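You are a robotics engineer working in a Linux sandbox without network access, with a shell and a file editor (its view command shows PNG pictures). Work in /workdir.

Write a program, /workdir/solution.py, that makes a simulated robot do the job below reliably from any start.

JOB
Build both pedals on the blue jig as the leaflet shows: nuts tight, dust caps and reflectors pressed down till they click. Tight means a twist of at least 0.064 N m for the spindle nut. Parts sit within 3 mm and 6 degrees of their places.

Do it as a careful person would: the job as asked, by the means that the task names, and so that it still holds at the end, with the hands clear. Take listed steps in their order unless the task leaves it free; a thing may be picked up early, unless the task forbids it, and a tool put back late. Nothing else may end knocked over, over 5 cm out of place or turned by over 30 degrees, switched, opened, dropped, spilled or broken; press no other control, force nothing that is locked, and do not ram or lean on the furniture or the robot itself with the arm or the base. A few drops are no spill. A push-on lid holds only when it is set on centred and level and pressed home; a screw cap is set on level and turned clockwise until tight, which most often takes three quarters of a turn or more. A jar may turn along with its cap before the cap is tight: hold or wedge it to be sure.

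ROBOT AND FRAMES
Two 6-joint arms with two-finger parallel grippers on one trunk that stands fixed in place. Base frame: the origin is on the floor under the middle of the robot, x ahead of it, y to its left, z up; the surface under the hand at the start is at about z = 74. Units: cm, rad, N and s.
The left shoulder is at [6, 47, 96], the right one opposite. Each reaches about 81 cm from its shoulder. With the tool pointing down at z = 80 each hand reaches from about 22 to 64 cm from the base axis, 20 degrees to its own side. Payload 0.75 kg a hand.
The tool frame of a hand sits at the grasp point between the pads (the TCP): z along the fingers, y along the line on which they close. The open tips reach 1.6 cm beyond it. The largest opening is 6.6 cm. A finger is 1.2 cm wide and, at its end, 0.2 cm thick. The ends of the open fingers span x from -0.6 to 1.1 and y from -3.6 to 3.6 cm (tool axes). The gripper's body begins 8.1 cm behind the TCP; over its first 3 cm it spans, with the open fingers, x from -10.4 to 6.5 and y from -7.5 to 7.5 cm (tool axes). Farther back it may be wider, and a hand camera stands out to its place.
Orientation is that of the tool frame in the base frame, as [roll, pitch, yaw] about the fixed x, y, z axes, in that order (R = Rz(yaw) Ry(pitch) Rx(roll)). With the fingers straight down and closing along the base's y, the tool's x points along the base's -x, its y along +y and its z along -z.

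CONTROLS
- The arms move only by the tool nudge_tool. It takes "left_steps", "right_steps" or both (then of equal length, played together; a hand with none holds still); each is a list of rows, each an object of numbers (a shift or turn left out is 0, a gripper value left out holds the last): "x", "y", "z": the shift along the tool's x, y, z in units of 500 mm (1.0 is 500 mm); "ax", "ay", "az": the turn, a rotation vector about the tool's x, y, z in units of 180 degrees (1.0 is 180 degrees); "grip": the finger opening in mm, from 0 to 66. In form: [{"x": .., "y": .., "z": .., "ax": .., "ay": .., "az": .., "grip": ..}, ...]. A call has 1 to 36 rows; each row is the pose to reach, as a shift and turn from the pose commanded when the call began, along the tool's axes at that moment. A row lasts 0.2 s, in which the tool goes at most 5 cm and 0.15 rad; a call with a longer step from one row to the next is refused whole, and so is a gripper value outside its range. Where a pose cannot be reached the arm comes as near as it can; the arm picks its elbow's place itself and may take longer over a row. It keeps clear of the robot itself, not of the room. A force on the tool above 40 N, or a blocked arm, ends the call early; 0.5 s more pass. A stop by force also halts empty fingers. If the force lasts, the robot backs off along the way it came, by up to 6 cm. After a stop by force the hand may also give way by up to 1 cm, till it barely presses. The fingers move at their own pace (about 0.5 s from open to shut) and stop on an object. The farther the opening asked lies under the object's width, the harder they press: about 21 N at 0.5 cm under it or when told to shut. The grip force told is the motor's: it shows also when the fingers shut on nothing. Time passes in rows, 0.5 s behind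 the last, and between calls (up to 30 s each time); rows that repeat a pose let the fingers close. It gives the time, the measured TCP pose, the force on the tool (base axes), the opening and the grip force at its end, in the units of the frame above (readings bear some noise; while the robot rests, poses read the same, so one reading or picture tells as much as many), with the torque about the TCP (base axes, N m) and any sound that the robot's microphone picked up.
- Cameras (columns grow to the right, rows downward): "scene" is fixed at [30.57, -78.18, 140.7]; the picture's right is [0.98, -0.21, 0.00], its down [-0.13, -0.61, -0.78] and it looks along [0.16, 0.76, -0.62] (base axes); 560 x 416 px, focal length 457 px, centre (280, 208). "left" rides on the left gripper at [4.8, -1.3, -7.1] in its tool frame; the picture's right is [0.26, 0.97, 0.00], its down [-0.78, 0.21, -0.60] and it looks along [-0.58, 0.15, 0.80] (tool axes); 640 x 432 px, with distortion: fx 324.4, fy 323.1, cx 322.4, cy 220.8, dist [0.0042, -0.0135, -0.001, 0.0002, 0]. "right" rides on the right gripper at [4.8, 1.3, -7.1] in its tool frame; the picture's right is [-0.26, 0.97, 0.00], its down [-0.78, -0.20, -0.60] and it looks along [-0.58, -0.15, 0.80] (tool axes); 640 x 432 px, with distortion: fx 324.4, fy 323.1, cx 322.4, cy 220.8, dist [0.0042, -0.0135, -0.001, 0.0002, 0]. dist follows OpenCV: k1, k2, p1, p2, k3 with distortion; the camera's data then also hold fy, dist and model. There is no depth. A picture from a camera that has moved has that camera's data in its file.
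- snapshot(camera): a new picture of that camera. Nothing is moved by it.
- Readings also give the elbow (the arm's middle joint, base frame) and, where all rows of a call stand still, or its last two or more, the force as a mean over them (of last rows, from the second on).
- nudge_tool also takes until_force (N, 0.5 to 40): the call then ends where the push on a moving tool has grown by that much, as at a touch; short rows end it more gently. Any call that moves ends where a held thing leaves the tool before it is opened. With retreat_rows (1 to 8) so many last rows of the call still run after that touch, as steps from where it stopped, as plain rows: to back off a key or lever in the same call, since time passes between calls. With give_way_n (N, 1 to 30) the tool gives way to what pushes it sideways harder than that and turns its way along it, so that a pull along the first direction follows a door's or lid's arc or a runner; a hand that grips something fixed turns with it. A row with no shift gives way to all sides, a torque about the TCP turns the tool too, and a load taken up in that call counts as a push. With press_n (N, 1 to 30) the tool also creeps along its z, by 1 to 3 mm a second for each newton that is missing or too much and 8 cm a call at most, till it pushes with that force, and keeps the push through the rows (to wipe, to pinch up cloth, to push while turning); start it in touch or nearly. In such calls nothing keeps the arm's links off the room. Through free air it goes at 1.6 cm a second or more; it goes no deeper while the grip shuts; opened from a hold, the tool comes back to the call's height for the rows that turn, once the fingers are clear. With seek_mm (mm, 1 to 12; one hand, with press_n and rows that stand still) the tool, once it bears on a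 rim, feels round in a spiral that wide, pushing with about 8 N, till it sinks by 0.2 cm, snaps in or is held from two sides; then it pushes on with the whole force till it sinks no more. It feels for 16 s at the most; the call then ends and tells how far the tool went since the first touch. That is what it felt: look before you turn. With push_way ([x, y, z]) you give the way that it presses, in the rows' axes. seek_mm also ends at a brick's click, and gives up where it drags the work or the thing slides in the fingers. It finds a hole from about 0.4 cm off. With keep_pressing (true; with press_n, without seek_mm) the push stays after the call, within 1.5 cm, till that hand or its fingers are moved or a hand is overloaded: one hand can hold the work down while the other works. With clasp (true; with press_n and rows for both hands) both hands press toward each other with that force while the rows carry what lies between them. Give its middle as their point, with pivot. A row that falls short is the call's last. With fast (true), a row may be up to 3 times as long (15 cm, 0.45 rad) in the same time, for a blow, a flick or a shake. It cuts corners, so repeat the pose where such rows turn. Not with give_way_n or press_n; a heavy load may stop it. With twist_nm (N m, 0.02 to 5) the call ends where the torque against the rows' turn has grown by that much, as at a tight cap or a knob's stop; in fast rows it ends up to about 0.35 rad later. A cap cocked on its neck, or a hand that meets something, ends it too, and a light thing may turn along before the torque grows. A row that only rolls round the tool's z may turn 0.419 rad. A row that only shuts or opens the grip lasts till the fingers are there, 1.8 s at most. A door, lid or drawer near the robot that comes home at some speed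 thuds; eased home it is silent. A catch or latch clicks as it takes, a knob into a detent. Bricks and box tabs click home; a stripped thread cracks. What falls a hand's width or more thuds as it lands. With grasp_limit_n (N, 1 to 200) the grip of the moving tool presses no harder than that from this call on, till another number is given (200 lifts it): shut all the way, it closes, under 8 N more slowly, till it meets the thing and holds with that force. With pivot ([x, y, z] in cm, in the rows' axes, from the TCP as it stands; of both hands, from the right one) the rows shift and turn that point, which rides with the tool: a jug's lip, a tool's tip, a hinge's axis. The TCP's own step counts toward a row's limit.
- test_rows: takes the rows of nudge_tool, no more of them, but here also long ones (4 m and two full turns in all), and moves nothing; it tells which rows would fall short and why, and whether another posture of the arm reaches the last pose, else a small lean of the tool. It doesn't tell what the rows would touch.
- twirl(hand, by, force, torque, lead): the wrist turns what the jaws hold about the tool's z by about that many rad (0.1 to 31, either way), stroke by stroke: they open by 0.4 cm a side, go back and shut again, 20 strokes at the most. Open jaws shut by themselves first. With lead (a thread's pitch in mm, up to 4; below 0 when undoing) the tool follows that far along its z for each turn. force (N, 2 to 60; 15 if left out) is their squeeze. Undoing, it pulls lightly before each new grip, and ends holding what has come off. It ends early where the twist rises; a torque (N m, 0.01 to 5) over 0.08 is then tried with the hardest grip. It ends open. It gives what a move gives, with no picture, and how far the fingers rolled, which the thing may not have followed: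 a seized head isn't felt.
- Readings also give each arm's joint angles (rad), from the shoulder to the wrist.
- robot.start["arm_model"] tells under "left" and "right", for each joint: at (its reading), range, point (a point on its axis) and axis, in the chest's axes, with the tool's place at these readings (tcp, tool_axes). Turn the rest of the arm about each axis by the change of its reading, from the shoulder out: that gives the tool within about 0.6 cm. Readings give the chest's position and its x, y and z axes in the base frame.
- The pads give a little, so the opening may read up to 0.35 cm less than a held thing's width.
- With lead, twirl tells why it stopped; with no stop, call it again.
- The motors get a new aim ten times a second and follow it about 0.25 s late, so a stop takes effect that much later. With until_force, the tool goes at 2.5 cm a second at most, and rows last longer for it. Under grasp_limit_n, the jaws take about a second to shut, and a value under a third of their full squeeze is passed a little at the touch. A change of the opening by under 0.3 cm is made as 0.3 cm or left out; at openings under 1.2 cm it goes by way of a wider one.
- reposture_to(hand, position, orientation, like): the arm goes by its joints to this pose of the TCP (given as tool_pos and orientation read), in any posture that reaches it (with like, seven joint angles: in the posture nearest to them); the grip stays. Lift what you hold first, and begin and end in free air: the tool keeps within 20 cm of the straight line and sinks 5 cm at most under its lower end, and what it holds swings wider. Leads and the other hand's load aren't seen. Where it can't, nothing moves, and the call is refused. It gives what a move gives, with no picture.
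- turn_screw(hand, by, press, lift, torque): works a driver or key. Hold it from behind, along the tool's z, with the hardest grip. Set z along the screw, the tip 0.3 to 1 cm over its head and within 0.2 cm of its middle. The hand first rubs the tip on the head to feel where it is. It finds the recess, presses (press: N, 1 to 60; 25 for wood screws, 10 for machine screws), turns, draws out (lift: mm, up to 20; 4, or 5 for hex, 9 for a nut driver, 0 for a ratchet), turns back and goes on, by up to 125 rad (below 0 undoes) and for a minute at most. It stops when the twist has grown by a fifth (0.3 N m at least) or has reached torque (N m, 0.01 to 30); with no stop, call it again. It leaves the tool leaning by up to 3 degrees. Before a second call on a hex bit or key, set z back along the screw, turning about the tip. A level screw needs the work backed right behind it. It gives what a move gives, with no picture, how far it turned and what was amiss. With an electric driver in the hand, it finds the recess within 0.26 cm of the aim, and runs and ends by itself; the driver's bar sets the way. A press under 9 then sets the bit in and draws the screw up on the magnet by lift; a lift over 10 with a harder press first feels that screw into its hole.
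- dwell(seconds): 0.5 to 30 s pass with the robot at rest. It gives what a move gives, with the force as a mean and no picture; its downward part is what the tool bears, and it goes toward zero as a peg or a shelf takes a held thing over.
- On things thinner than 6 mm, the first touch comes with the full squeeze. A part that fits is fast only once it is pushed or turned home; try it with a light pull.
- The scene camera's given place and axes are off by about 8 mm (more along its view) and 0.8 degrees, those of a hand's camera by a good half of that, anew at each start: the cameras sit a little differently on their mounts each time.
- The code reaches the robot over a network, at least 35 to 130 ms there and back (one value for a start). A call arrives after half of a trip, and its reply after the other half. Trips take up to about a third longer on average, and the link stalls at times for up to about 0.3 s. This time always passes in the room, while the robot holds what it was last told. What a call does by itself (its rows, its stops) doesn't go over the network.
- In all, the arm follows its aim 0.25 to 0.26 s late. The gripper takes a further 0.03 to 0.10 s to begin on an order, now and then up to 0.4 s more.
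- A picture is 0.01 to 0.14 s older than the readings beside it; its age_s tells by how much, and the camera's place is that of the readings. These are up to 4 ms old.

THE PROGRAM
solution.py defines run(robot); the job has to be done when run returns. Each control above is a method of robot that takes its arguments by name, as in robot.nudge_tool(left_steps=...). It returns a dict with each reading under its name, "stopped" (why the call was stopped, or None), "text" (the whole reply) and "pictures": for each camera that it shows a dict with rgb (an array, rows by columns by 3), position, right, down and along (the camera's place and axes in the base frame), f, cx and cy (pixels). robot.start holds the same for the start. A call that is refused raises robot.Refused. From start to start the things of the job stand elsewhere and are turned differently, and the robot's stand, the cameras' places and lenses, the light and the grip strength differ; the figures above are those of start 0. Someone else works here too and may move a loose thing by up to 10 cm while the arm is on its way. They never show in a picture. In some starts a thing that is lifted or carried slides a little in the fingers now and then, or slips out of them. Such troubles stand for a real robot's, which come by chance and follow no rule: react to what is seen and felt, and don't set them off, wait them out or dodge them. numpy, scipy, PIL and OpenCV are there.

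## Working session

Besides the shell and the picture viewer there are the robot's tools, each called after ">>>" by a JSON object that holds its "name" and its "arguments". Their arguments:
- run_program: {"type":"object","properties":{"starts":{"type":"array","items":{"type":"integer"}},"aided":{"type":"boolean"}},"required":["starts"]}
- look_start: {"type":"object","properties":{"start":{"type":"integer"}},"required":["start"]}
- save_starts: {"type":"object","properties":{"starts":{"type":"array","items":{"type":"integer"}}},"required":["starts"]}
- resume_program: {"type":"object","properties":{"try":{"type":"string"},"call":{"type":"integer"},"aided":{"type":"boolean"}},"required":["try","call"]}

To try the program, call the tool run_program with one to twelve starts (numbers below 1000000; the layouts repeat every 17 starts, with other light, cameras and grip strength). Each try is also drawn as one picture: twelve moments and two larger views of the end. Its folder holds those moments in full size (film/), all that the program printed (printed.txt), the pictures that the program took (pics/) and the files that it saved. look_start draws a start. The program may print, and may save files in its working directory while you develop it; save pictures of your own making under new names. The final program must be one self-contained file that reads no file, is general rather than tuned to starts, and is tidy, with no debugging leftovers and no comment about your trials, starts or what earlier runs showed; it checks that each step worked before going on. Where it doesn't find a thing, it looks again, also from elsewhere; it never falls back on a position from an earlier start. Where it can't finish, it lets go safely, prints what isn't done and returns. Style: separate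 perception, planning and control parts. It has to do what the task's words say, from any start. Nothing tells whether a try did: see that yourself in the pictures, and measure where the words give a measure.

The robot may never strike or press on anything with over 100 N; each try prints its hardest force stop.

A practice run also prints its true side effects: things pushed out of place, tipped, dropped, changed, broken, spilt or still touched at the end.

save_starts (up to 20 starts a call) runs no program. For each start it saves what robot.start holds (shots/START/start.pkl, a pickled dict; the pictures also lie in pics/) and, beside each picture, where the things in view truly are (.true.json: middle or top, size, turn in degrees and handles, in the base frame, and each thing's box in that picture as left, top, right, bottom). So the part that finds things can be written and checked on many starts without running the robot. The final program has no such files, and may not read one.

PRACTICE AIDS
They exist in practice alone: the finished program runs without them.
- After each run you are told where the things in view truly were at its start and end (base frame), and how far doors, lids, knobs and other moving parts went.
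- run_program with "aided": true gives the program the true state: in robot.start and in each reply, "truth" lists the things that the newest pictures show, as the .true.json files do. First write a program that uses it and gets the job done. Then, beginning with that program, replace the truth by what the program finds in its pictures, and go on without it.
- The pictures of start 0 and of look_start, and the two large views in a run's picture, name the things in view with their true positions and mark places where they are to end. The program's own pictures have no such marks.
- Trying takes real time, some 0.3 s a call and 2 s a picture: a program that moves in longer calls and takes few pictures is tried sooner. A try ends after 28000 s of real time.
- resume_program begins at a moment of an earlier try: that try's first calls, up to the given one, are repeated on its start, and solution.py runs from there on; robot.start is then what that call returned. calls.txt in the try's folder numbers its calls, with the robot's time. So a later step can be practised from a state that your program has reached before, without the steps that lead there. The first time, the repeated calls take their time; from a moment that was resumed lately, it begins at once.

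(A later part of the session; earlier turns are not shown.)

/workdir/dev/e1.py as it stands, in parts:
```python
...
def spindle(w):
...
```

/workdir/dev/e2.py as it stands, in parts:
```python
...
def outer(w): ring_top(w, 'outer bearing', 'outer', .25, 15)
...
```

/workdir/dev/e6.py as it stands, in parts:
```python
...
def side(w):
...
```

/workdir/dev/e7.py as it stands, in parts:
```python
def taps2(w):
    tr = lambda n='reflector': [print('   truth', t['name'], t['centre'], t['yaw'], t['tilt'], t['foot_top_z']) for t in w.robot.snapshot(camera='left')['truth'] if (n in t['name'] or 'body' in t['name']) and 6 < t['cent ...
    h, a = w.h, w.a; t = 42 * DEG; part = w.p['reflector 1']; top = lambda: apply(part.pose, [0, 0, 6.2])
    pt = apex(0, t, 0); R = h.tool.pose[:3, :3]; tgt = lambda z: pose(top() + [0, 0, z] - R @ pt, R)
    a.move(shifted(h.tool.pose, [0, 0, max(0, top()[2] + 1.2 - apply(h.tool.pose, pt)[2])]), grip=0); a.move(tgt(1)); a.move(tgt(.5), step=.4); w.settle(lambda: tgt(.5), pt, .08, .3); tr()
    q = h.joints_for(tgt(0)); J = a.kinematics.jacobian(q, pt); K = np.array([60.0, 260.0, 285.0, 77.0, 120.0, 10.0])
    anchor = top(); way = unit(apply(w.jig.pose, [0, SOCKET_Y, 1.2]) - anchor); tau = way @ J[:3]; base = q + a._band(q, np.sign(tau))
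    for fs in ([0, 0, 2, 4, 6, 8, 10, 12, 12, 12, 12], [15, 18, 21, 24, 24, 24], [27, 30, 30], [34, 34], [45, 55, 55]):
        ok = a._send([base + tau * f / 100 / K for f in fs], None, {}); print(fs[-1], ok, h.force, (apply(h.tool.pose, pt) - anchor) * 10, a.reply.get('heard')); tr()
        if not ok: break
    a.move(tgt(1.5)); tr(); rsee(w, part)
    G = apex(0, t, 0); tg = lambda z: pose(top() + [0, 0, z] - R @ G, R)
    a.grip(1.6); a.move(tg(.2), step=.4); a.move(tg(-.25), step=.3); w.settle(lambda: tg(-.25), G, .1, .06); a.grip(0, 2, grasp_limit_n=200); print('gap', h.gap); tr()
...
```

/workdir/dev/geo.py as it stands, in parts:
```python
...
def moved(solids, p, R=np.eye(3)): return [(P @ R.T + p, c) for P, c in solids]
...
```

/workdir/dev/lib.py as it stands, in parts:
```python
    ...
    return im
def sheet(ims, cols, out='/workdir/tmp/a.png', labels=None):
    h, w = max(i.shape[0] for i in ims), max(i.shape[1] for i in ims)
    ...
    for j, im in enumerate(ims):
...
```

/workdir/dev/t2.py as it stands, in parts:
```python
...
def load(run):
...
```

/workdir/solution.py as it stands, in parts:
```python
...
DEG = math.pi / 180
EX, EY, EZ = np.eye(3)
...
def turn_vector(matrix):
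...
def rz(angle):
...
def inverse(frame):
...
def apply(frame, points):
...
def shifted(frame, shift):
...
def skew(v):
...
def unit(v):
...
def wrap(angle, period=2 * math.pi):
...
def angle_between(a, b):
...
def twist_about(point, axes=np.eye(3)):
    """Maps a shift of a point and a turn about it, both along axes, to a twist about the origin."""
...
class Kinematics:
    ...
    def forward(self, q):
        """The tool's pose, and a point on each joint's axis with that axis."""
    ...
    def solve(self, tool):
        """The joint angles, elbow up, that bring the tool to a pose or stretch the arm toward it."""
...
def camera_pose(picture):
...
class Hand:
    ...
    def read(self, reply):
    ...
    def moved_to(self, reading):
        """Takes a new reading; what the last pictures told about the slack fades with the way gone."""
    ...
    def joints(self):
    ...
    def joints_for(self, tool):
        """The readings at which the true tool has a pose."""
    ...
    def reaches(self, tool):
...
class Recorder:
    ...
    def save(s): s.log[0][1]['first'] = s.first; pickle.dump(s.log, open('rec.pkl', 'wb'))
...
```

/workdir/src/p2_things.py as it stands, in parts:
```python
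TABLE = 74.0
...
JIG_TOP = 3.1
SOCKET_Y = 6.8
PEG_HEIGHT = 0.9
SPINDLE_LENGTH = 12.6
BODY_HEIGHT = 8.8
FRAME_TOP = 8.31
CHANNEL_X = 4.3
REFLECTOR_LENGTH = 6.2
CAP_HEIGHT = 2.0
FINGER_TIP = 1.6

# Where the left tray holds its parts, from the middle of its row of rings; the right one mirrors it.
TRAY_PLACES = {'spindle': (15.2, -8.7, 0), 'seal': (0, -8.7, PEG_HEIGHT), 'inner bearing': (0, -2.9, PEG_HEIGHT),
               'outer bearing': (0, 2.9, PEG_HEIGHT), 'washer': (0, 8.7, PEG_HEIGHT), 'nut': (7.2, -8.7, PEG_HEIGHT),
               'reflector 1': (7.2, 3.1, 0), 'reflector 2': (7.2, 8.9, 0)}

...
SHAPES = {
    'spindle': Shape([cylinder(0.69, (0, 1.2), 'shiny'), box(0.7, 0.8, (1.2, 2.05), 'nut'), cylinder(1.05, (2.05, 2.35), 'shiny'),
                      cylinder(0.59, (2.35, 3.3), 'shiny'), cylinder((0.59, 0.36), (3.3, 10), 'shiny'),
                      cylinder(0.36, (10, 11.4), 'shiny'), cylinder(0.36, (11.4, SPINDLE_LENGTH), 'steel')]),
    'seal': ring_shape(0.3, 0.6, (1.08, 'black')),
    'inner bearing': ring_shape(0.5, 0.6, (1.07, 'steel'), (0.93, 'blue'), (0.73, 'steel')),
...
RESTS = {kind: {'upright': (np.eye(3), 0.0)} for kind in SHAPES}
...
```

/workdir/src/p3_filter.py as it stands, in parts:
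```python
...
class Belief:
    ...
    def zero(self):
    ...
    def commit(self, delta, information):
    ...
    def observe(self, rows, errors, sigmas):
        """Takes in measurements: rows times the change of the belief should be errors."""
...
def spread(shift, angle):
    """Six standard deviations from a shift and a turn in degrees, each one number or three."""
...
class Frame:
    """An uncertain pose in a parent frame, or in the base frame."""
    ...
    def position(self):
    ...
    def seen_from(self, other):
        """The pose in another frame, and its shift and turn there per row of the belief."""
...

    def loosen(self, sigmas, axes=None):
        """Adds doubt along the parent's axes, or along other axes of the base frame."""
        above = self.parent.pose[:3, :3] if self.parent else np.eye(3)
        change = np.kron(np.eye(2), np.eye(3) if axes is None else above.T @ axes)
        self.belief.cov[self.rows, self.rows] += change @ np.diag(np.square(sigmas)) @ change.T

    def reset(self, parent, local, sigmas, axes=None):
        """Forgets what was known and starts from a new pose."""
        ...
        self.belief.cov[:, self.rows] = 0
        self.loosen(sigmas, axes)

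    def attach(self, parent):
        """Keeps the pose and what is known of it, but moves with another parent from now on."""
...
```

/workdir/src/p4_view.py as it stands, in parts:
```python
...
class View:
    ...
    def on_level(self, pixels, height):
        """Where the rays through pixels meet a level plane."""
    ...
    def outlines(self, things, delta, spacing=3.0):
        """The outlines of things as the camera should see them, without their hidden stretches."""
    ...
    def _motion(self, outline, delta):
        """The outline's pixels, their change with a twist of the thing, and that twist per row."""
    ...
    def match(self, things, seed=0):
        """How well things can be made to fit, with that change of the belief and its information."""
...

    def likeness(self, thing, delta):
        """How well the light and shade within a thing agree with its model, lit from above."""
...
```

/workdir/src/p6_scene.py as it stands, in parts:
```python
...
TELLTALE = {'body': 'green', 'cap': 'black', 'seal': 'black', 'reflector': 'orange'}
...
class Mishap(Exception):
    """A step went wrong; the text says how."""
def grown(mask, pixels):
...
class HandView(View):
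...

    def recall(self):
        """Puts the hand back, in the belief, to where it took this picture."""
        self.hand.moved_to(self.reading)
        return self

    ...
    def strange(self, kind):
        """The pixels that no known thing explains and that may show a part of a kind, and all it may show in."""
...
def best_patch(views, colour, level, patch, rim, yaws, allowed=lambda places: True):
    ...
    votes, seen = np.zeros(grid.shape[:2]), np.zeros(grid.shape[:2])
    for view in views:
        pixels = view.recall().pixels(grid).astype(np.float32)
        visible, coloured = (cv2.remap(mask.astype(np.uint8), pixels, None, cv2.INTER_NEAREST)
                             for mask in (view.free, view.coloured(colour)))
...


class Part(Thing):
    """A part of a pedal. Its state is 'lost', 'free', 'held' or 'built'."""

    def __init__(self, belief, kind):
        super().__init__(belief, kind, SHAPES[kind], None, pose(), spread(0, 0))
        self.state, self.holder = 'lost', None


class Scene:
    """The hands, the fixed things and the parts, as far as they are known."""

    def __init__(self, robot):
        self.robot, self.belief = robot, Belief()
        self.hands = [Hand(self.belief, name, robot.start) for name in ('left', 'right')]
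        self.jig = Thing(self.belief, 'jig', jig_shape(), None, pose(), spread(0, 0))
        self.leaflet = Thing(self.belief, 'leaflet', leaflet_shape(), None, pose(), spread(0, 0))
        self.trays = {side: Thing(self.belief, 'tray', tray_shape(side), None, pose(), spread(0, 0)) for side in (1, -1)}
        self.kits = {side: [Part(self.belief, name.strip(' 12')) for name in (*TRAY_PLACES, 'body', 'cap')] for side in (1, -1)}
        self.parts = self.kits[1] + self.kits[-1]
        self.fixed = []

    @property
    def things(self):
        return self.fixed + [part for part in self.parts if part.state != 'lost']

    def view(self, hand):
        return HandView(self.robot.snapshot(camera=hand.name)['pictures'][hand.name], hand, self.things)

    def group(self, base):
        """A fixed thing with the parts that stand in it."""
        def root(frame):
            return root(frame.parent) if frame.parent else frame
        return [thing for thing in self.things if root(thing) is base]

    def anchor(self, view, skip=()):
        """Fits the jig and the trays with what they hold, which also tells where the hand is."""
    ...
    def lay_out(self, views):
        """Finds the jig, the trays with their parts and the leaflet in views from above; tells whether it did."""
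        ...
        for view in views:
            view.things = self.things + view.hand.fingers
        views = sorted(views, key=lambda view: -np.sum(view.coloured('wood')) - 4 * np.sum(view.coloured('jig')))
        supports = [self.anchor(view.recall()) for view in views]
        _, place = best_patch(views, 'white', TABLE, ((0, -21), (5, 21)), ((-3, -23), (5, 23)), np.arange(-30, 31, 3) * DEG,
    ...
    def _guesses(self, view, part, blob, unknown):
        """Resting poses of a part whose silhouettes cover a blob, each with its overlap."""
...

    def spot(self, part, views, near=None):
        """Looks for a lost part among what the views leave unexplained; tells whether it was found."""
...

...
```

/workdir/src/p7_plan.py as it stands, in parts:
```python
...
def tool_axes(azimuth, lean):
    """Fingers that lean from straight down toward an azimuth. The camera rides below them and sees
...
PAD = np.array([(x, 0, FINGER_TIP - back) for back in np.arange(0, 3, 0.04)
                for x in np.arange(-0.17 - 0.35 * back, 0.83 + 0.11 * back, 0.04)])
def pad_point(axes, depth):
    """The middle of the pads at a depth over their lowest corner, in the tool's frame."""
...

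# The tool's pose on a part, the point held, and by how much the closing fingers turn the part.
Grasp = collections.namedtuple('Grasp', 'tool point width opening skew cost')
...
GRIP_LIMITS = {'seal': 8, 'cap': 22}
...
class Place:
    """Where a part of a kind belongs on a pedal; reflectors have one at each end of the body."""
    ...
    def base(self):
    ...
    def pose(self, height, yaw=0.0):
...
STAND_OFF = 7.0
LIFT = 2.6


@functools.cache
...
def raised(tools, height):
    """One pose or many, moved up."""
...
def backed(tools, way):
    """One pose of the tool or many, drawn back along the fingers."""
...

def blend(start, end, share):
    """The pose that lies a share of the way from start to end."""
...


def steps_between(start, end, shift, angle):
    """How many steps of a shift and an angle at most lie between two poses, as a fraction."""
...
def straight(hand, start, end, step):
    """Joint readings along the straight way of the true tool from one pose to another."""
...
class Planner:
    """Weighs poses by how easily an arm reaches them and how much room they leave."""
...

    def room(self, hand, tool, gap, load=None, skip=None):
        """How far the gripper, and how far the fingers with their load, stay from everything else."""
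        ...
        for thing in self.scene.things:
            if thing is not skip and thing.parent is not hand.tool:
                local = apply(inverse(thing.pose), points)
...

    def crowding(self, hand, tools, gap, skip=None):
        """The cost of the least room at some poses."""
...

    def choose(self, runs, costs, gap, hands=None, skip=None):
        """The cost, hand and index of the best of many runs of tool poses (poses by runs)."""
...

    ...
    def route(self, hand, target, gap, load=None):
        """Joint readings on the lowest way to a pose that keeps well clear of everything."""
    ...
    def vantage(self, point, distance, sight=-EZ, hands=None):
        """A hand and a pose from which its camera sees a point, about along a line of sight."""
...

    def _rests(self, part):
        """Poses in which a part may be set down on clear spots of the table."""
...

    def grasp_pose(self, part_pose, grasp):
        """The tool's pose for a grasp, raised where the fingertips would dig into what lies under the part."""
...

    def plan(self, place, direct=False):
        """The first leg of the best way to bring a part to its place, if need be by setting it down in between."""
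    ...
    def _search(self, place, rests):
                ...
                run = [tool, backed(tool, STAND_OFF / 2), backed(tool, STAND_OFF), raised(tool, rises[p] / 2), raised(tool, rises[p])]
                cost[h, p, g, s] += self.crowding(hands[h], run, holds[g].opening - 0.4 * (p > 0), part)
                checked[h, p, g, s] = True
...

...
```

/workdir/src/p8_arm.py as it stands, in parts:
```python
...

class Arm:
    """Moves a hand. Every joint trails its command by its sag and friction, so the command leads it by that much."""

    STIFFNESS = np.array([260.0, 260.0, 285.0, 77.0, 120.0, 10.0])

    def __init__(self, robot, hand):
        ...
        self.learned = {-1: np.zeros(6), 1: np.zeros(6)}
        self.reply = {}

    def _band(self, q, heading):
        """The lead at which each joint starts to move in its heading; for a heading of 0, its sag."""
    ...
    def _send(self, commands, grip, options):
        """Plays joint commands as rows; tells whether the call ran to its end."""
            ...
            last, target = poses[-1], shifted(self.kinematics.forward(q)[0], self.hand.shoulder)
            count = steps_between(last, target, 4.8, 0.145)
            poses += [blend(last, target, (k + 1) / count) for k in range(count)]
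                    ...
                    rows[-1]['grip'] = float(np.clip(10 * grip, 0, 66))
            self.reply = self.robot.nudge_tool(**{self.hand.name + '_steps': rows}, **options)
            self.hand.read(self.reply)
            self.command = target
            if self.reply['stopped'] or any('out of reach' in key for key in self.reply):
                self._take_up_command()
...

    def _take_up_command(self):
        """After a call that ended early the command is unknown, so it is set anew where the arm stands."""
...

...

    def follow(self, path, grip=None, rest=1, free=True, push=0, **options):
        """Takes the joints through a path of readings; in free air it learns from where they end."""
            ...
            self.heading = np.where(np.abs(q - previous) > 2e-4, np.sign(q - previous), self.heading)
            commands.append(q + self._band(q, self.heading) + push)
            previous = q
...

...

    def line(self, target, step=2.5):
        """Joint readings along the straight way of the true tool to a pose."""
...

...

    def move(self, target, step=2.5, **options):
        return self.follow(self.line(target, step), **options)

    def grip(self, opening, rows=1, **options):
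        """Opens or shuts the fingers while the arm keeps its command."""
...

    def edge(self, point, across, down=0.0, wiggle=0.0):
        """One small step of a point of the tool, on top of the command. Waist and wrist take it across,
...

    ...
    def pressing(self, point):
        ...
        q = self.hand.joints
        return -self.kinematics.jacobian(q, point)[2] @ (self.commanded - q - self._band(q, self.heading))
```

```bash
cd /workdir; python - <<'E'
def sub(f,a,b,n=1):
    s=open(f).read(); assert a in s,(f,a); open(f,'w').write(s.replace(a,b,n))
sub('src/p3_filter.py','''    def loosen(self, sigmas, axes=None):
        """Adds doubt along the parent's axes, or along other axes of the base frame."""
        above = self.parent.pose[:3, :3] if self.parent else np.eye(3)
        change = np.kron(np.eye(2), np.eye(3) if axes is None else above.T @ axes)
        self.belief.cov[self.rows, self.rows] += change @ np.diag(np.square(sigmas)) @ change.T

    def reset(self, parent, local, sigmas, axes=None):''','''    def loosen(self, sigmas, about=None):
        """Adds doubt along the parent's axes, or along and about the axes of a pose in the base frame."""
        change = np.eye(6)
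        if about is not None:
            about = inverse(self.parent.pose) @ about if self.parent else about
            change = twist_about(about[:3, 3] - self.local[:3, 3], about[:3, :3])
        self.belief.cov[self.rows, self.rows] += change @ np.diag(np.square(sigmas)) @ change.T

    def reset(self, parent, local, sigmas):''')
sub('src/p3_filter.py',"        self.loosen(sigmas, axes)\n","        self.loosen(sigmas)\n")
sub('src/p4_view.py','''    def likeness(self''','''    def track(self, thing, doubts, about=None, least=0.45):
        """Fits a thing that may have moved, allowing for the least of some doubts that gives a good fit."""
        before, best = self.belief.cov, (-np.inf,)
        for k, doubt in enumerate(doubts):
            self.belief.cov = before.copy()
            thing.loosen(doubt, about)
            support, delta, information = self.match([thing])
            if support - 0.05 * k > best[0]:
                best = support - 0.05 * k, support, delta, information, self.belief.cov
            if support > 0.72:
                break
        _, support, delta, information, cov = best
        self.belief.cov = cov if support >= least else before
        if support >= least:
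            self.belief.commit(delta, information)
        return support

    def likeness(self''')
sub('src/p2_things.py',"SOCKET_Y = 6.8\n","SOCKET_Y = 6.8\nSOCKET_FLOOR = 1.2\n")
sub('src/p2_things.py',"REFLECTOR_LENGTH = 6.2\n","REFLECTOR_LENGTH = 6.2\nREFLECTOR_HOME = 2.4\nCAP_HOME = 11.1\nNUT_HOME = 11.67\nNUT_PITCH = 0.125\n")
s=open('src/p6_scene.py').read()
a=s.index('class Part(Thing):'); b=s.index('class Scene:')
s=s[:a]+'''class Part(Thing):
    """A part of a pedal. Its state is 'lost', 'free', 'held' or 'built'; a held one has a holder and a grasp."""

    def __init__(self, belief, kind):
        super().__init__(belief, kind, SHAPES[kind], None, pose(), spread(0, 0))
        self.state, self.holder, self.grasp = 'lost', None, None

    @property
    def centre(self):
        return apply(self.pose, self.shape.middle)

    def lose(self):
        self.attach(None)
        self.state, self.holder = 'lost', None


class Pedal:
    """One socket of the jig. A spindle rocks in it under a push, so all that is built rides on a frame that may sway."""

    def __init__(self, jig, side):
        self.side, self.body = side, None
        self.seat = Frame(jig.belief, jig, pose((0, side * SOCKET_Y, SOCKET_FLOOR)), spread(0.03, [0.4, 0.4, 0]))
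        self.sway = Frame(jig.belief, self.seat, pose(), spread(0, 0))

    def rock(self, degrees):
        """Expects the spindle upright, give or take an angle."""
        self.sway.reset(self.seat, pose(), spread([degrees / 60, degrees / 60, degrees / 30], [degrees, degrees, 0]))

    @property
    def yaw(self):
        """The body's turn against the jig's own axes; in line with the jig it is a quarter turn."""
        return math.atan2(self.body.local[1, 0], self.body.local[0, 0])


'''+s[b:]
s=s.replace('''        self.fixed = []

    @property
    def things''','''        self.pedals = {side: Pedal(self.jig, side) for side in (1, -1)}
        self.fixed = []

    @property
    def floor(self):
        """The height over which only known things stand."""
        return TABLE if self.fixed else TABLE + 16

    @property
    def things''')
s=s.replace('''    def group(self, base):''','''    @contextlib.contextmanager
    def recalling(self):
        """Lets older views be used, and afterwards puts the hands back where they are."""
        yield
        for hand in self.hands:
            hand.moved_to(hand.latest)

    def group(self, base):''')
a=s.index('    def spot(self')
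s=s[:a]+'''    def spot(self, part, views, near=None, within=np.inf):
        """Looks for a loose part among what the views leave unexplained; tells whether it was found."""
        last, known, part.state, blobs = part.pose, part.state == 'free', 'lost', []
        for view in views:
            mask, unknown = view.recall(self.things).strange(part.name)
            count, labels, sizes, centres = cv2.connectedComponentsWithStats(grown(mask, 2).astype(np.uint8))
            for k in range(1, count):
                at = view.on_level(centres[k], TABLE + 1)
                size = sizes[k, 2:4].max() * np.linalg.norm(at - view.camera.position) / view.focal[0] / part.shape.radius
                if 0.9 < size < 6 and (near is None or np.linalg.norm((at - near)[:2]) < within):
                    guesses = self._guesses(view, part, mask & (labels == k), unknown)
                    blobs += [(guesses, view)] if guesses and guesses[0][0] > 0.3 else []
        tries = sorted(blobs, key=lambda blob: -blob[0][0][0])[:6] or [([], views[0])] * known
        for guesses, view in tries:
            places = [last] * known
            for rest in RESTS[part.name]:
                places += [place for _, name, place in guesses if name == rest][:3]
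            if self._place(part, view.recall(self.things + [part]), places):
                for other in views:
                    if other is not view:
                        other.recall(self.things).fit([part])
                return True
        part.reset(None, last, spread(0, 0))
        return False

    @staticmethod
    def _place(part, view, places):
        """Takes the best fitting of some poses for a part, level or leaning; tells whether one fits."""
        def score(place, doubt):
            part.reset(None, place, doubt)
            support, delta, _ = view.match([part])
            return support + 0.6 * view.likeness(part, delta)

        level, leaning = spread([0.4, 0.4, 0.04], [1, 1, 8]), spread([0.5, 0.5, 0.4], 12)
        options = sorted(((score(place, level), place, level) for place in places), key=lambda option: -option[0])
        options += [(score(place, leaning) - 0.07, place, leaning) for _, place, _ in options[:3]]
        part.reset(None, *max(options, key=lambda option: option[0])[1:])
        if view.fit([part], 0.58) >= 0.58:
            part.state = 'free'
        return part.state == 'free'

    def check_loose(self, view, skip):
        """Gives up the places of loose parts that should show in a view and don't: they have been moved."""
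        for part in self.parts:
            if part.state == 'free' and part.parent is None and part is not skip and part.name in TELLTALE:
                if view.fit([part]) < 0.3 and view.count > 45:
                    part.lose()
'''
s=s.replace('''    def recall(self):
        """Puts the hand back, in the belief, to where it took this picture."""
        self.hand.moved_to(self.reading)
''','''    def recall(self, things=None):
        """Puts the hand back, in the belief, to where it took this picture, and takes up things found since."""
        self.hand.moved_to(self.reading)
        if things is not None:
            self.things = things + self.hand.fingers
''')
s=s.replace('''        for view in views:
            view.things = self.things + view.hand.fingers
        views = sorted''','''        views = sorted''').replace("self.anchor(view.recall()) for","self.anchor(view.recall(self.things)) for")
s=s.replace('''            view.things = self.things + view.hand.fingers
            view.recall().fit([self.leaflet])''','''            view.recall(self.things).fit([self.leaflet])''')
open('src/p6_scene.py','w').write(s)

sub('src/p7_plan.py',"def room(self, hand, tool, gap, load=None, skip=None):","def room(self, hand, tool, gap, load=None, skip=()):")
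sub('src/p7_plan.py',"if thing is not skip and thing.parent is not hand.tool:","if thing not in skip and thing.parent is not hand.tool:")
sub('src/p7_plan.py',"def crowding(self, hand, tools, gap, skip=None):","def crowding(self, hand, tools, gap, skip=()):")
sub('src/p7_plan.py',"hands=None, skip=None):","hands=None, skip=()):")
sub('src/p7_plan.py',"holds[g].opening - 0.4 * (p > 0), part)","holds[g].opening - 0.4 * (p > 0), [part])")
sub('src/p7_plan.py','''    def _rests(self''','''    def fingertips(self, point, depth, gap, azimuths, costs=lambda azimuth: 0, skip=()):
        """A hand and the tool's axes for working at a point with the pads, while the tool turns by some azimuths."""
        attitudes = [(azimuth * DEG, lean * DEG) for azimuth in range(-110, 111, 5) for lean in (-44, -36, -28, 22, 30, 37, 44, 51)]
        runs = [[pad_pose(point, tool_axes(azimuth + by, lean), depth) for azimuth, lean in attitudes] for by in azimuths]
        totals = [((lean - 30 * DEG * np.sign(lean)) / 0.3) ** 2 + (lean < 0) + costs(azimuth) for azimuth, lean in attitudes]
        _, hand, k = self.choose([*runs, backed(np.array(runs[0]), 4)], totals, gap, skip=skip)
        return hand, tool_axes(*attitudes[k])

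    def sweep(self, body, by):
        """A hand, an end of the body and the tool's axes for pushing the body round by an angle."""
        options = [(end, tool_axes(azimuth * DEG, lean * DEG)) for end in (1, -1) for azimuth in range(-105, 106, 15)
                   for lean in (-38, -25, 15, 30, 43)]
        angles = np.linspace(-RUN_UP * np.sign(by), by, 4)
        runs = np.array([[push_pose(body.pose, angle, np.sign(by), *option) for option in options] for angle in angles])
        riding = [thing for thing in self.scene.things if body in (thing, thing.parent)]
        _, hand, k = self.choose([raised(runs[0], 3), *runs], 0, 0, skip=riding)
        return hand, *options[k]

    def _rests(self''')
sub('src/p7_plan.py','''# The tool's pose on a part''','''def pad_pose(point, axes, depth):
    return pose(point - axes @ pad_point(axes, depth), axes)


# The tool's pose on a part''')
sub('src/p7_plan.py','''LIFT = 2.6
''','''LIFT = 2.6
RUN_UP = 14 * DEG
''')
sub('src/p7_plan.py','''def blend(start''','''def push_pose(body_pose, angle, way, end, axes):
    """The tool's pose at which shut fingertips touch one end of a body that has turned by an angle, to turn it on one way."""
    frame = body_pose @ pose(axes=rz(angle))
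    ahead = frame[:3, 1] * end * way
    tips = np.vstack([(PAD + np.outer(0.18 + 0.43 * (FINGER_TIP - PAD[:, 2]), EY)) * [1, side, 1] for side in (1, -1)]) @ axes.T
    tips = tips[tips[:, 2] < tips[:, 2].min() + 0.65]
    middle = np.array([*tips[:, :2].mean(0), tips[:, 2].min()])
    contact = apply(frame, (4.0 * end, -0.99 * end * way, FRAME_TOP - 0.65))
    return pose(contact - middle - ahead * ((tips - middle) @ ahead).max(), axes)


def blend(start''')

s=open('src/p8_arm.py').read()
a=s.index('def blend('); b=s.index('class Arm:'); s=s[:a]+s[b:]
s=s.replace("[260.0, 260.0, 285.0","[60.0, 260.0, 285.0")
s=s.replace("        self.reply = {}\n","        self.reply, self.clicks = {}, 0\n")
s=s.replace("count = steps_between(last, target, 4.8, 0.145)","count = max(1, math.ceil(steps_between(last, target, 4.8, 0.145)))")
s=s.replace('''            self.reply = self.robot.nudge_tool(**{self.hand.name + '_steps': rows}, **options)
            self.hand.read(self.reply)
            self.command = target
''','''            self._take(self.robot.nudge_tool(**{self.hand.name + '_steps': rows}, **options), target)
''')
a=s.index('    def _take_up_command'); b=s.index('    def follow(')
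s=s[:a]+'''    def _take(self, reply, command):
        self.reply, self.command = reply, command
        self.clicks += any(word in str(reply.get('heard')) for word in ('snap', 'click'))
        self.hand.read(reply)

    def _take_up_command(self):
        """After a call that ended early the command is unknown, so it is set anew where the arm stands."""
        self.heading, self.command, stopped = np.zeros(6), self.hand.latest, self.reply['stopped']
        q = self.hand.joints + self._band(self.hand.joints, self.heading)
        target = shifted(self.kinematics.forward(q)[0], self.hand.shoulder)
        with contextlib.suppress(self.robot.Refused):
            self._take(self.robot.reposture_to(
                hand=self.hand.name, position=target[:3, 3].tolist(), like=np.insert(q, 2, 0.0).tolist(),
                orientation=Rotation.from_matrix(target[:3, :3]).as_euler('xyz').tolist()), target)

'''+s[b:]
s=s.replace("self.heading, self.command, stopped = np.zeros(6), self.hand.latest, self.reply['stopped']","self.heading, self.command = np.zeros(6), self.hand.latest")
s=s.replace("free=True, push=0, **options","free=True, **options").replace("self._band(q, self.heading) + push)","self._band(q, self.heading))")
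a=s.index('    def line('); b=s.index('    def grip(')
s=s[:a]+'''    def move(self, target, step=2.5, **options):
        return self.follow(straight(self.hand, self.hand.tool.pose, target, step), **options)

'''+s[b:]
a=s.index('    def edge(')
s=s[:a]+'''    def edge(self, point, across, down=0.0):
        """One small step of a point of the tool, on top of the command. Waist and wrist take it across,
        since they have little friction; the whole arm takes it down."""
        q, command = self.hand.joints, self.commanded
        jacobian, shares = self.kinematics.jacobian(q, point), np.array([1, 0, 0.15, 0.4, 1, 0])
        columns = jacobian[:2] * shares
        step = columns.T @ np.linalg.solve(columns @ columns.T + np.eye(2), across) * shares
        if down:
            sink = np.linalg.solve(jacobian.T @ jacobian + 0.002 * np.eye(6), -down * jacobian[2])
            self.heading = np.sign(sink)
            slack = (self._band(q, self.heading) - (command - q))[1] * self.heading[1]
            step += sink + np.eye(6)[1] * max(slack - 0.004, 0) * self.heading[1]
        return self._send([command + step], None, {})

    def push(self, tool, point, way, forces):
        """With the tool about at a pose, pushes a point of it one way with each of some forces in turn."""
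        q = self.hand.joints_for(tool)
        torques = way @ self.kinematics.jacobian(q, point)[:3] / 100
        self.heading = np.sign(torques)
        return self._send([q + self._band(q, self.heading) + torques * force / self.STIFFNESS for force in forces], None, {})


'''
open('src/p8_arm.py','w').write(s)
E
cat > src/p9_skills.py <<'E'
# ======================================================================================
# Control: what one hand does with the parts
# ======================================================================================

class Worker:
    """The skills of one arm. Each checks its own result and raises a Mishap where that is wrong."""

    TOUCH = 3.5
    SLIPS = (spread([0.015, 0.005, 0.015], [0.15, 0.5, 0.15]), spread([0.15, 0.02, 0.15], [1, 5, 1]),
             spread([0.5, 0.03, 0.5], [2, 14, 2]))
    SHIFTS = (spread([0.02, 0.02, 0], [0, 0, 0.3]), spread([0.3, 0.3, 0.03], [1, 1, 5]))

    def __init__(self, robot, scene, planner, hand):
        self.scene, self.planner, self.hand, self.arm = scene, planner, hand, Arm(robot, hand)
        self.load, self.load_gap, self.parked = None, 0.0, False

    # ----- moving and looking

    def _check(self, done):
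        if self.load and self.hand.gap < 0.4 * self.load_gap:
            part, self.load = self.load, None
            part.lose()
            raise Mishap(f'the {part.name} has left the fingers')
        if not done:
            raise Mishap(f'the {self.hand.name} arm was stopped')

    def move(self, target, step=2.5, **options):
        self._check(self.arm.move(target, step, **options))

    def travel(self, target, grip=None):
        self.parked = False
        path = self.planner.route(self.hand, target, max(self.hand.gap, grip or 0), self.load)
        self._check(self.arm.follow(path, grip=grip))

    def settle(self, target, point, across=0.08, height=0.08, tries=6):
        """Trims until a point of the tool is where it is at a target pose."""
        for _ in range(tries):
            error = apply(target, point) - apply(self.hand.tool.pose, point)
            if np.hypot(*error[:2]) < across and abs(error[2]) < height:
                break
            self._check(self.arm.edge(point, 0.7 * error[:2], -0.7 * error[2] * (abs(error[2]) > height)))

    def back_off(self, way):
        """Draws the empty fingers back along themselves."""
        target = backed(self.hand.tool.pose, way)
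        if self.hand.reaches(target):
            self.arm.move(target, 1.2)

    def park(self):
        if not self.parked:
            spot = np.array([31, 53 * self.hand.side, 103])
            options = [pose(spot, tool_axes(0.25 * self.hand.side, 0.25) @ rz(roll * DEG)) for roll in range(0, 360, 20)]
            self.travel(min(filter(self.hand.reaches, options),
                            key=lambda tool: abs(self.hand.joints_for(tool)[5] - 0.8 * self.hand.joints[5])))
            self.parked = True

    def look(self, skip=None):
        """Takes a picture, and fits the load and the fixed things to it."""
        view = self.scene.view(self.hand)
        if self.load:
            grip = pose(apply(self.load.pose, self.load.grasp.point), self.hand.tool.pose[:3, :3])
            view.track(self.load, self.SLIPS, grip)
        self.scene.anchor(view, [skip])
        return view

    # ----- taking and putting down

    def inspect(self, part, grasp):
        """Goes near a part and finds out exactly how it stands."""
        self.travel(backed(self.planner.grasp_pose(part.pose, grasp), STAND_OFF), grasp.opening)
        view = self.look(part)
        self.scene.check_loose(view, part)
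        if part.parent:
            self._sight(part, view)
        elif not self.scene.spot(part, [view], part.centre, 18):
            raise Mishap(f'the {part.name} is no longer there')

    def _sight(self, part, view):
        if view.track(part, self.SHIFTS, pose(part.centre), 0.4) < 0.4 and view.count > 12:
            part.lose()
            raise Mishap(f'the {part.name} is no longer there')

    def pick(self, part, grasp):
        def target(back=0.0):
            return backed(self.planner.grasp_pose(part.pose, grasp), back)

        pad = apply(inverse(grasp.tool), grasp.point)
        self.travel(target(4), grasp.opening)
        try:
            self._sight(part, self.look(part))
            self.move(target(2), 1.2)
            self._sight(part, self.look(part))
            self.move(raised(target(0.3), 0.25), 0.8)
            self.settle(raised(target(), 0.25), pad, 0.12, 0.2, 3)
            self._sight(part, self.look(part))
            self.settle(target(), pad)
            self.arm.grip(0, 2, grasp_limit_n=GRIP_LIMITS.get(part.name, 200))
            if not max(0.12, grasp.width - 0.55) < self.hand.gap < grasp.width + 0.3:
                self.arm.grip(grasp.opening)
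                part.loosen(self.SHIFTS[1], pose(part.centre))
                raise Mishap(f'the fingers missed the {part.name}')
        except Mishap:
            self.back_off(4)
            raise
        self._take_up(part, grasp)
        self.move(raised(self.hand.tool.pose, LIFT), 0.6)
        self.look()

    def _take_up(self, part, grasp):
        """From now on the part rides with the tool, centred and squared by the pads."""
        tool, tray = self.hand.tool, part.parent
        part.attach(tool)
        part.local = part.local @ pose(grasp.point, rz(grasp.skew)) @ pose(-grasp.point)
        part.loosen(spread([0.05, 0.15, 0.05], 1.5 + abs(grasp.skew) / DEG / 4), pose(apply(part.pose, grasp.point), tool.pose[:3, :3]))
        local, rows = part.seen_from(tool)
        self.scene.belief.observe([(rows[:3] - skew(local[:3, :3] @ grasp.point) @ rows[3:])[1], -(skew(local[:3, 2]) @ rows[3:])[1]],
                                  [-apply(local, grasp.point)[1], -local[1, 2]], np.array([0.02, DEG]))
        part.state, part.holder, part.grasp = 'held', self.hand, grasp
        self.load, self.load_gap = part, self.hand.gap
        if tray:
            tray.loosen(spread([0.08, 0.08, 0], [0, 0, 0.3]))

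    def _let_go(self):
        part, self.load = self.load, None
        self.arm.grip(max(part.grasp.width + 1.0, 1.6))
        part.holder = None
        return part

    def set_down(self, goal):
        """Puts the load on the table."""
        def target(height):
            tool = goal @ inverse(self.load.local)
            return raised(tool, height + max(0, TABLE - apply(tool, PAD)[:, 2].min()))

        self.travel(target(LIFT))
        self.look()
        self.move(target(0.5), 0.6)
        self.settle(target(0.4), self.load.local[:3, 3], 0.3, 0.15, 3)
        for height in (0.0, -0.25, -0.5):
            self.move(target(height), 0.3, free=False)
            if self.hand.force[2] > self.TOUCH:
                break
        self.move(target(0), 0.3, free=False)
        part = self._let_go()
        part.reset(None, goal, self.SHIFTS[1])
        part.state = 'free'
        self.back_off(STAND_OFF)
        if not self.scene.spot(part, [self.look(part)], part.centre, 18):
            raise Mishap(f'the {part.name} did not stay where it was put')

    # ----- fitting

    def _offset(self, place):
        """How far the load's axis lies beside the way into its place, and the height of its foot there."""
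        local = inverse(place.base.pose) @ self.load.pose
        along = np.clip(place.fit.entry - local[2, 3], 0, self.load.shape.points[:, 2].max())
        beside = (apply(local, along * EZ) - place.local(0)[:3, 3]) * [1, 1, 0]
        return place.base.pose[:3, :3] @ beside, local[2, 3]

    def _feel(self, place):
        """The offset as a picture shows it while the load may be rocking the spindle or turning the body."""
        place.pedal.rock(0 if place.kind == 'spindle' else 1.2)
        if place.pedal.body:
            place.pedal.body.loosen(spread(0, [0, 0, 1.5]))
        self.look()
        offset = self._offset(place)
        place.pedal.rock(0)
        return offset

    def _sink(self, place, target, aim):
        """Lowers the load until it is deep enough to let go, or bears on something."""
        fit, stride = place.fit, 0.9
        while aim > fit.release - 0.8:
            aim = max(aim - stride, fit.release) if aim > fit.release else aim - 0.25
            self.move(target(aim), 0.3 if stride < 1 else 0.4, free=False, rest=0)
            height = self._offset(place)[1]
            if height < fit.release + 0.15 or (self.hand.force[2] > self.TOUCH and height - aim > 0.25) or height - aim > 1:
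                return
            stride = 0.3 if height - aim > 0.25 or height > fit.entry - 0.3 else 1.2

    def insert(self, place, goal):
        """Lowers the load into its place. Where it meets a rim it is lifted off, moved over and lowered again."""
        def target(height):
            return shifted(place.pose(height, yaw + twist) @ inverse(self.load.local), lead)

        fit, lead, twist, stalls = place.fit, np.zeros(3), 0.0, 0
        yaw = math.atan2(*(inverse(place.base.pose) @ goal)[1::-1, 0])
        self.travel(target(fit.entry + 1.6))
        self.look()
        height = fit.entry
        self.move(target(height + 0.9), 0.6)
        self.look()
        for hop in range(18):
            self.move(target(height + 0.4), 0.6, free=False, rest=0)
            if hop == 0:
                lead -= 0.7 * self._feel(place)[0]
            self._sink(place, target, height + 0.4)
            beside, height = self._feel(place)
            if height < fit.deep and np.linalg.norm(beside) < fit.snug:
                break
            lead = np.clip(lead - 0.5 * beside, -0.6, 0.6)
            if place.kind == 'spindle' and height < fit.entry - 0.6:
                stalls += 1
                twist = (-1) ** stalls * (stalls // 2) * 4 * DEG
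        else:
            self.move(target(fit.entry + 1.6), 0.6, free=False)
            raise Mishap(f'the {place.kind} does not go in')
        self.move(target(height), 0.3, free=False)
        self._leave(place, yaw)

    def _leave(self, place, yaw):
        """Lets go of the load and sees that it has come to rest in its place."""
        part = self._let_go()
        doubt = spread(0.01, [0.1, 0.1, 0]) if place.kind == 'spindle' else spread([0.03, 0.03, 0.06], [0.4, 0.4, 3])
        part.reset(place.base, place.local(place.fit.seat, yaw), doubt)
        part.state = 'built'
        place.pedal.seat.loosen(spread([0.02, 0.02, 0], [0.1, 0.1, 0]))
        for way in (3.5, 3.0):
            self.back_off(way)
            if self.look(part).fit([part]) > 0.45:
                return
        part.lose()
        raise Mishap(f'the {part.name} is not in its place')

    # ----- working on what is built

    def press(self, part, axes, socket):
        """Presses a part's top with shut fingertips, ever harder, until it clicks. The push aims at the socket,
        so that it doesn't rock the spindle. Tells whether it clicked."""
        def target(height):
            return raised(pad_pose(apply(part.pose, part.shape.points[:, 2].max() * EZ), axes, 0.02), height)

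        tip, clicks = pad_point(axes, 0.02), self.arm.clicks
        self.travel(target(2))
        self.arm.grip(0, grasp_limit_n=200)
        self.look()
        self.move(target(0.6), 0.6)
        self.look()
        lead = (apply(target(0), tip) - apply(self.hand.tool.pose, tip)) * [0.7, 0.7, 0]
        way = unit(socket - apply(target(0), tip))
        for force in (3, 16, 24, 32, 40, 48, 56):
            ramp = [*np.linspace(0, force, 2 + force // 5), force, force, force / 2, 2] if force > 3 else [-2, 0, 2, 3]
            done = self.arm.push(shifted(target(0), lead), tip, way, ramp)
            if self.arm.clicks > clicks or not done:
                break
            beside = (apply(self.hand.tool.pose, tip) - apply(target(0), tip)) * [1, 1, 0]
            if np.linalg.norm(beside) > 0.25:
                lead -= 0.7 * beside
                self.move(shifted(target(0.4), lead), 0.6, free=False)
        self.move(target(2), 0.8)
        return self.arm.clicks > clicks

    def sweep(self, body, by, end, axes):
        """Pushes the body round on its spindle by an angle."""
        def target(angle):
            return push_pose(body.pose, angle, np.sign(by), end, axes)

        start = -RUN_UP * np.sign(by)
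        self.travel(raised(target(start), 3))
        self.arm.grip(0, grasp_limit_n=200)
        before = body.local
        self.look()
        by -= turn_vector(body.local[:3, :3] @ before[:3, :3].T)[2]
        self.move(target(start), 0.8)
        self.settle(target(start), FINGER_TIP * EZ, 0.3, 0.15, 3)
        angles = np.linspace(start, by, 2 + int(abs(by - start) / (4 * DEG)))
        last = target(by + start / 3)
        self._check(self.arm.follow([self.hand.joints_for(target(angle)) for angle in angles[1:]], free=False))
        body.local = body.local @ pose(axes=rz(by))
        self.move(raised(last, 3), 0.8)
        self.look(body).track(body, [spread(0.01, [0.1, 0.1, turned]) for turned in (4, 15, 40)], body.pose)

    def tighten(self, nut, pedal, axes):
        """Runs the nut down in strokes, until the fingers twist it hard enough and it turns no more."""
        def target(turned):
            corner = max(nut.local[2, 3] - 0.2, NUT_HOME + 0.2)
            depth = max(nut.local[2, 3] + 0.3 - corner, 0.15)
            return pad_pose(apply(pedal.sway.pose, (corner + depth) * EZ), rz(-turned) @ axes, depth)

        def twist():
            return self.hand.torque[2]

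        flats = math.atan2(axes[1, 1], axes[0, 1]) - math.atan2(nut.pose[1, 0], nut.pose[0, 0])
        start, squeeze, idle, gaps = max(wrap(flats, math.pi / 3), 0), NUT_SQUEEZE, [], []
        self.travel(backed(target(start), 4), 2.3)
        self.look()
        self.move(backed(target(start), 1.5), 1.2)
        for stroke in range(60):
            if stroke % 6 == 0:
                pedal.body.loosen(spread(0, [0, 0, 3]))
                nut.loosen(spread([0, 0, 0.04], [0, 0, 5]))
                self.look()
            self.move(target(start), 2.9)
            self.settle(target(start), pad_point(axes, 0.3), 0.15, 0.12, 3)
            try:
                self.arm.grip(0, grasp_limit_n=squeeze)
                if not 0.9 < self.hand.gap < 1.55:
                    raise Mishap('the fingers missed the nut')
                turned = start
                while True:
                    pried = len(gaps) > 3 and self.hand.gap > np.median(gaps) + 0.06
                    if pried and twist() - np.median(idle) > TIGHT:
                        return
                    if turned > start and not pried:
                        idle.append(twist())
                        gaps.append(self.hand.gap)
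                    if turned > STROKE - DEG:
                        break
                    ahead = min(turned + (6 * DEG if pried else STROKE / 2), STROKE)
                    path = [self.hand.joints_for(target(angle)) for angle in np.linspace(turned, ahead, 4)[1:]]
                    self._check(self.arm.follow(path, free=False, rest=0))
                    turned = ahead
            finally:
                self.arm.grip(2.3)
            squeeze += 2 * pried
            closing = (inverse(pedal.sway.pose) @ self.hand.tool.pose)[:2, 1]
            nut.local = pose(max(nut.local[2, 3] - NUT_PITCH / 6, NUT_HOME) * EZ, rz(math.atan2(*closing[::-1])))
            start = 0.0
        raise Mishap('the nut does not get tight')


E
cat > src/pa_job.py <<'E'
# ======================================================================================
# The job
# ======================================================================================

class Job:
    """Takes the leaflet's steps in their order, each on both pedals."""

    STEPS = ('spindle', 'seal', 'inner bearing', 'body', 'outer bearing', 'washer', 'nut', 'cap', 'reflector')
    LOOKOUTS = ((42, 45), (41, 24), (40, 4), (61, 4), (62, 25), (62, 46))
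    IN_LINE = math.pi / 2

    def __init__(self, robot):
        self.robot, self.scene = robot, Scene(robot)
        self.planner = Planner(self.scene)
        self.workers = {hand: Worker(robot, self.scene, self.planner, hand) for hand in self.scene.hands}
        self.places, self.surveys, self.crooked = [], 0, []

    def use(self, hand):
        """The worker of a hand, with the other hand out of its way."""
        for worker in self.workers.values():
            if worker.hand is not hand:
                worker.park()
        return self.workers[hand]

    def attempt(self, action, *arguments):
        """Tries an action until it works, a few times at most; tells whether it did."""
        for _ in range(6):
            try:
                action(*arguments)
                return True
            except (Mishap, self.robot.Refused) as mishap:
                print(f'Mishap: {mishap}.')
        return False

    # ----- finding things

    def view_of(self, point, distance, sight=-EZ, hands=None):
        hand, tool = self.planner.vantage(point, distance, sight, hands)
        worker = self.use(hand)
        worker.travel(tool, None if worker.load else 6.6)
        return worker.look() if self.scene.fixed else self.scene.view(hand)

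    def survey(self):
        """Views of the whole table from above; each round looks from a little elsewhere."""
        sight = -EZ + 0.45 * rz(2.1 * self.surveys) @ EX * (self.surveys > 0)
        self.surveys += 1
        views = []
        for hand, (x, y) in itertools.product(self.scene.hands, self.LOOKOUTS):
            with contextlib.suppress(Mishap):
                views.append(self.view_of(np.array([x, y * hand.side, TABLE]), 32, sight, [hand]))
        return views

    def explore(self):
        """Finds everything, and gives each pedal the parts on its own side."""
        scene = self.scene
        scene.fixed = []
        views = self.survey()
        with scene.recalling():
            if not scene.lay_out(views):
                raise Mishap('the jig and the trays were not found')
            for part in scene.parts:
                if part.state == 'lost':
                    scene.spot(part, views)
        for part in scene.parts:
            if part.state == 'lost':
                with contextlib.suppress(Mishap):
                    self.find(part, False)
        for kind in self.STEPS:
            parts = sorted((part for part in scene.parts if part.name == kind), key=lambda part: -part.position[1])
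            wanted = itertools.product(scene.pedals.values(), (1, -1) if kind == 'reflector' else (0,))
            self.places += [Place(pedal, kind, part, end) for (pedal, end), part in zip(wanted, parts)]

    def find(self, part, nearby=True):
        """Looks for a lost part where it was last, and then everywhere."""
        last = np.array([*part.centre[:2], TABLE])
        for distance, sight in ((24, -EZ), (22, -EZ + 0.6 * EY), (22, -EZ - 0.6 * EY))[:3 * nearby]:
            with contextlib.suppress(Mishap):
                if self.scene.spot(part, [self.view_of(last, distance, sight)], last, 25):
                    return
        views = self.survey()
        with self.scene.recalling():
            found = self.scene.spot(part, views)
        if not found:
            raise Mishap(f'the {part.name} was not found')

    # ----- the steps

    def build(self, place):
        """Brings a part to its place and does what makes it stay there."""
        part, pedal = place.part, place.pedal
        for _ in range(8):
            if part.state != 'built':
                self.bring(place)
        if part.state != 'built':
            raise Mishap(f'the {part.name} does not get to its place')
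        if place.kind == 'body':
            pedal.body = part
            self.turn(pedal, self.IN_LINE)
        elif place.kind == 'nut':
            hand, axes = self.planner.fingertips(apply(pedal.sway.pose, (NUT_HOME + 0.6) * EZ), 0.3, 2.3,
                                                 (0, -STROKE / 2, -STROKE), skip=[part])
            try:
                self.use(hand).tighten(part, pedal, axes)
            finally:
                self.workers[hand].back_off(4)
        elif place.kind in ('cap', 'reflector'):
            self.press(place)
        place.done = True

    def bring(self, place):
        """Takes a part one leg nearer to its place."""
        part = place.part
        if part.state != 'held':
            for lost in self.scene.parts:
                if lost.state == 'lost' and lost is not part and lost.position.any():
                    with contextlib.suppress(Mishap):
                        self.find(lost)
            if part.state == 'lost':
                self.find(part, part.position.any())
            if place.end:
                self.present(place)
            leg = self.planner.plan(place)
            self.use(leg.hand).inspect(part, leg.grasp)
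            leg = self.planner.plan(place)
            self.use(leg.hand).pick(part, leg.grasp)
        leg = self.planner.plan(place)
        if leg.final:
            self.use(leg.hand).insert(place, leg.target)
        else:
            self.use(leg.hand).set_down(leg.target)

    def present(self, place):
        """Turns the body, if a reflector can't be put well into its channel as it stands."""
        body, costs = place.pedal.body, {}
        now = body.local
        for by in np.arange(-170, 181, 10) * DEG:
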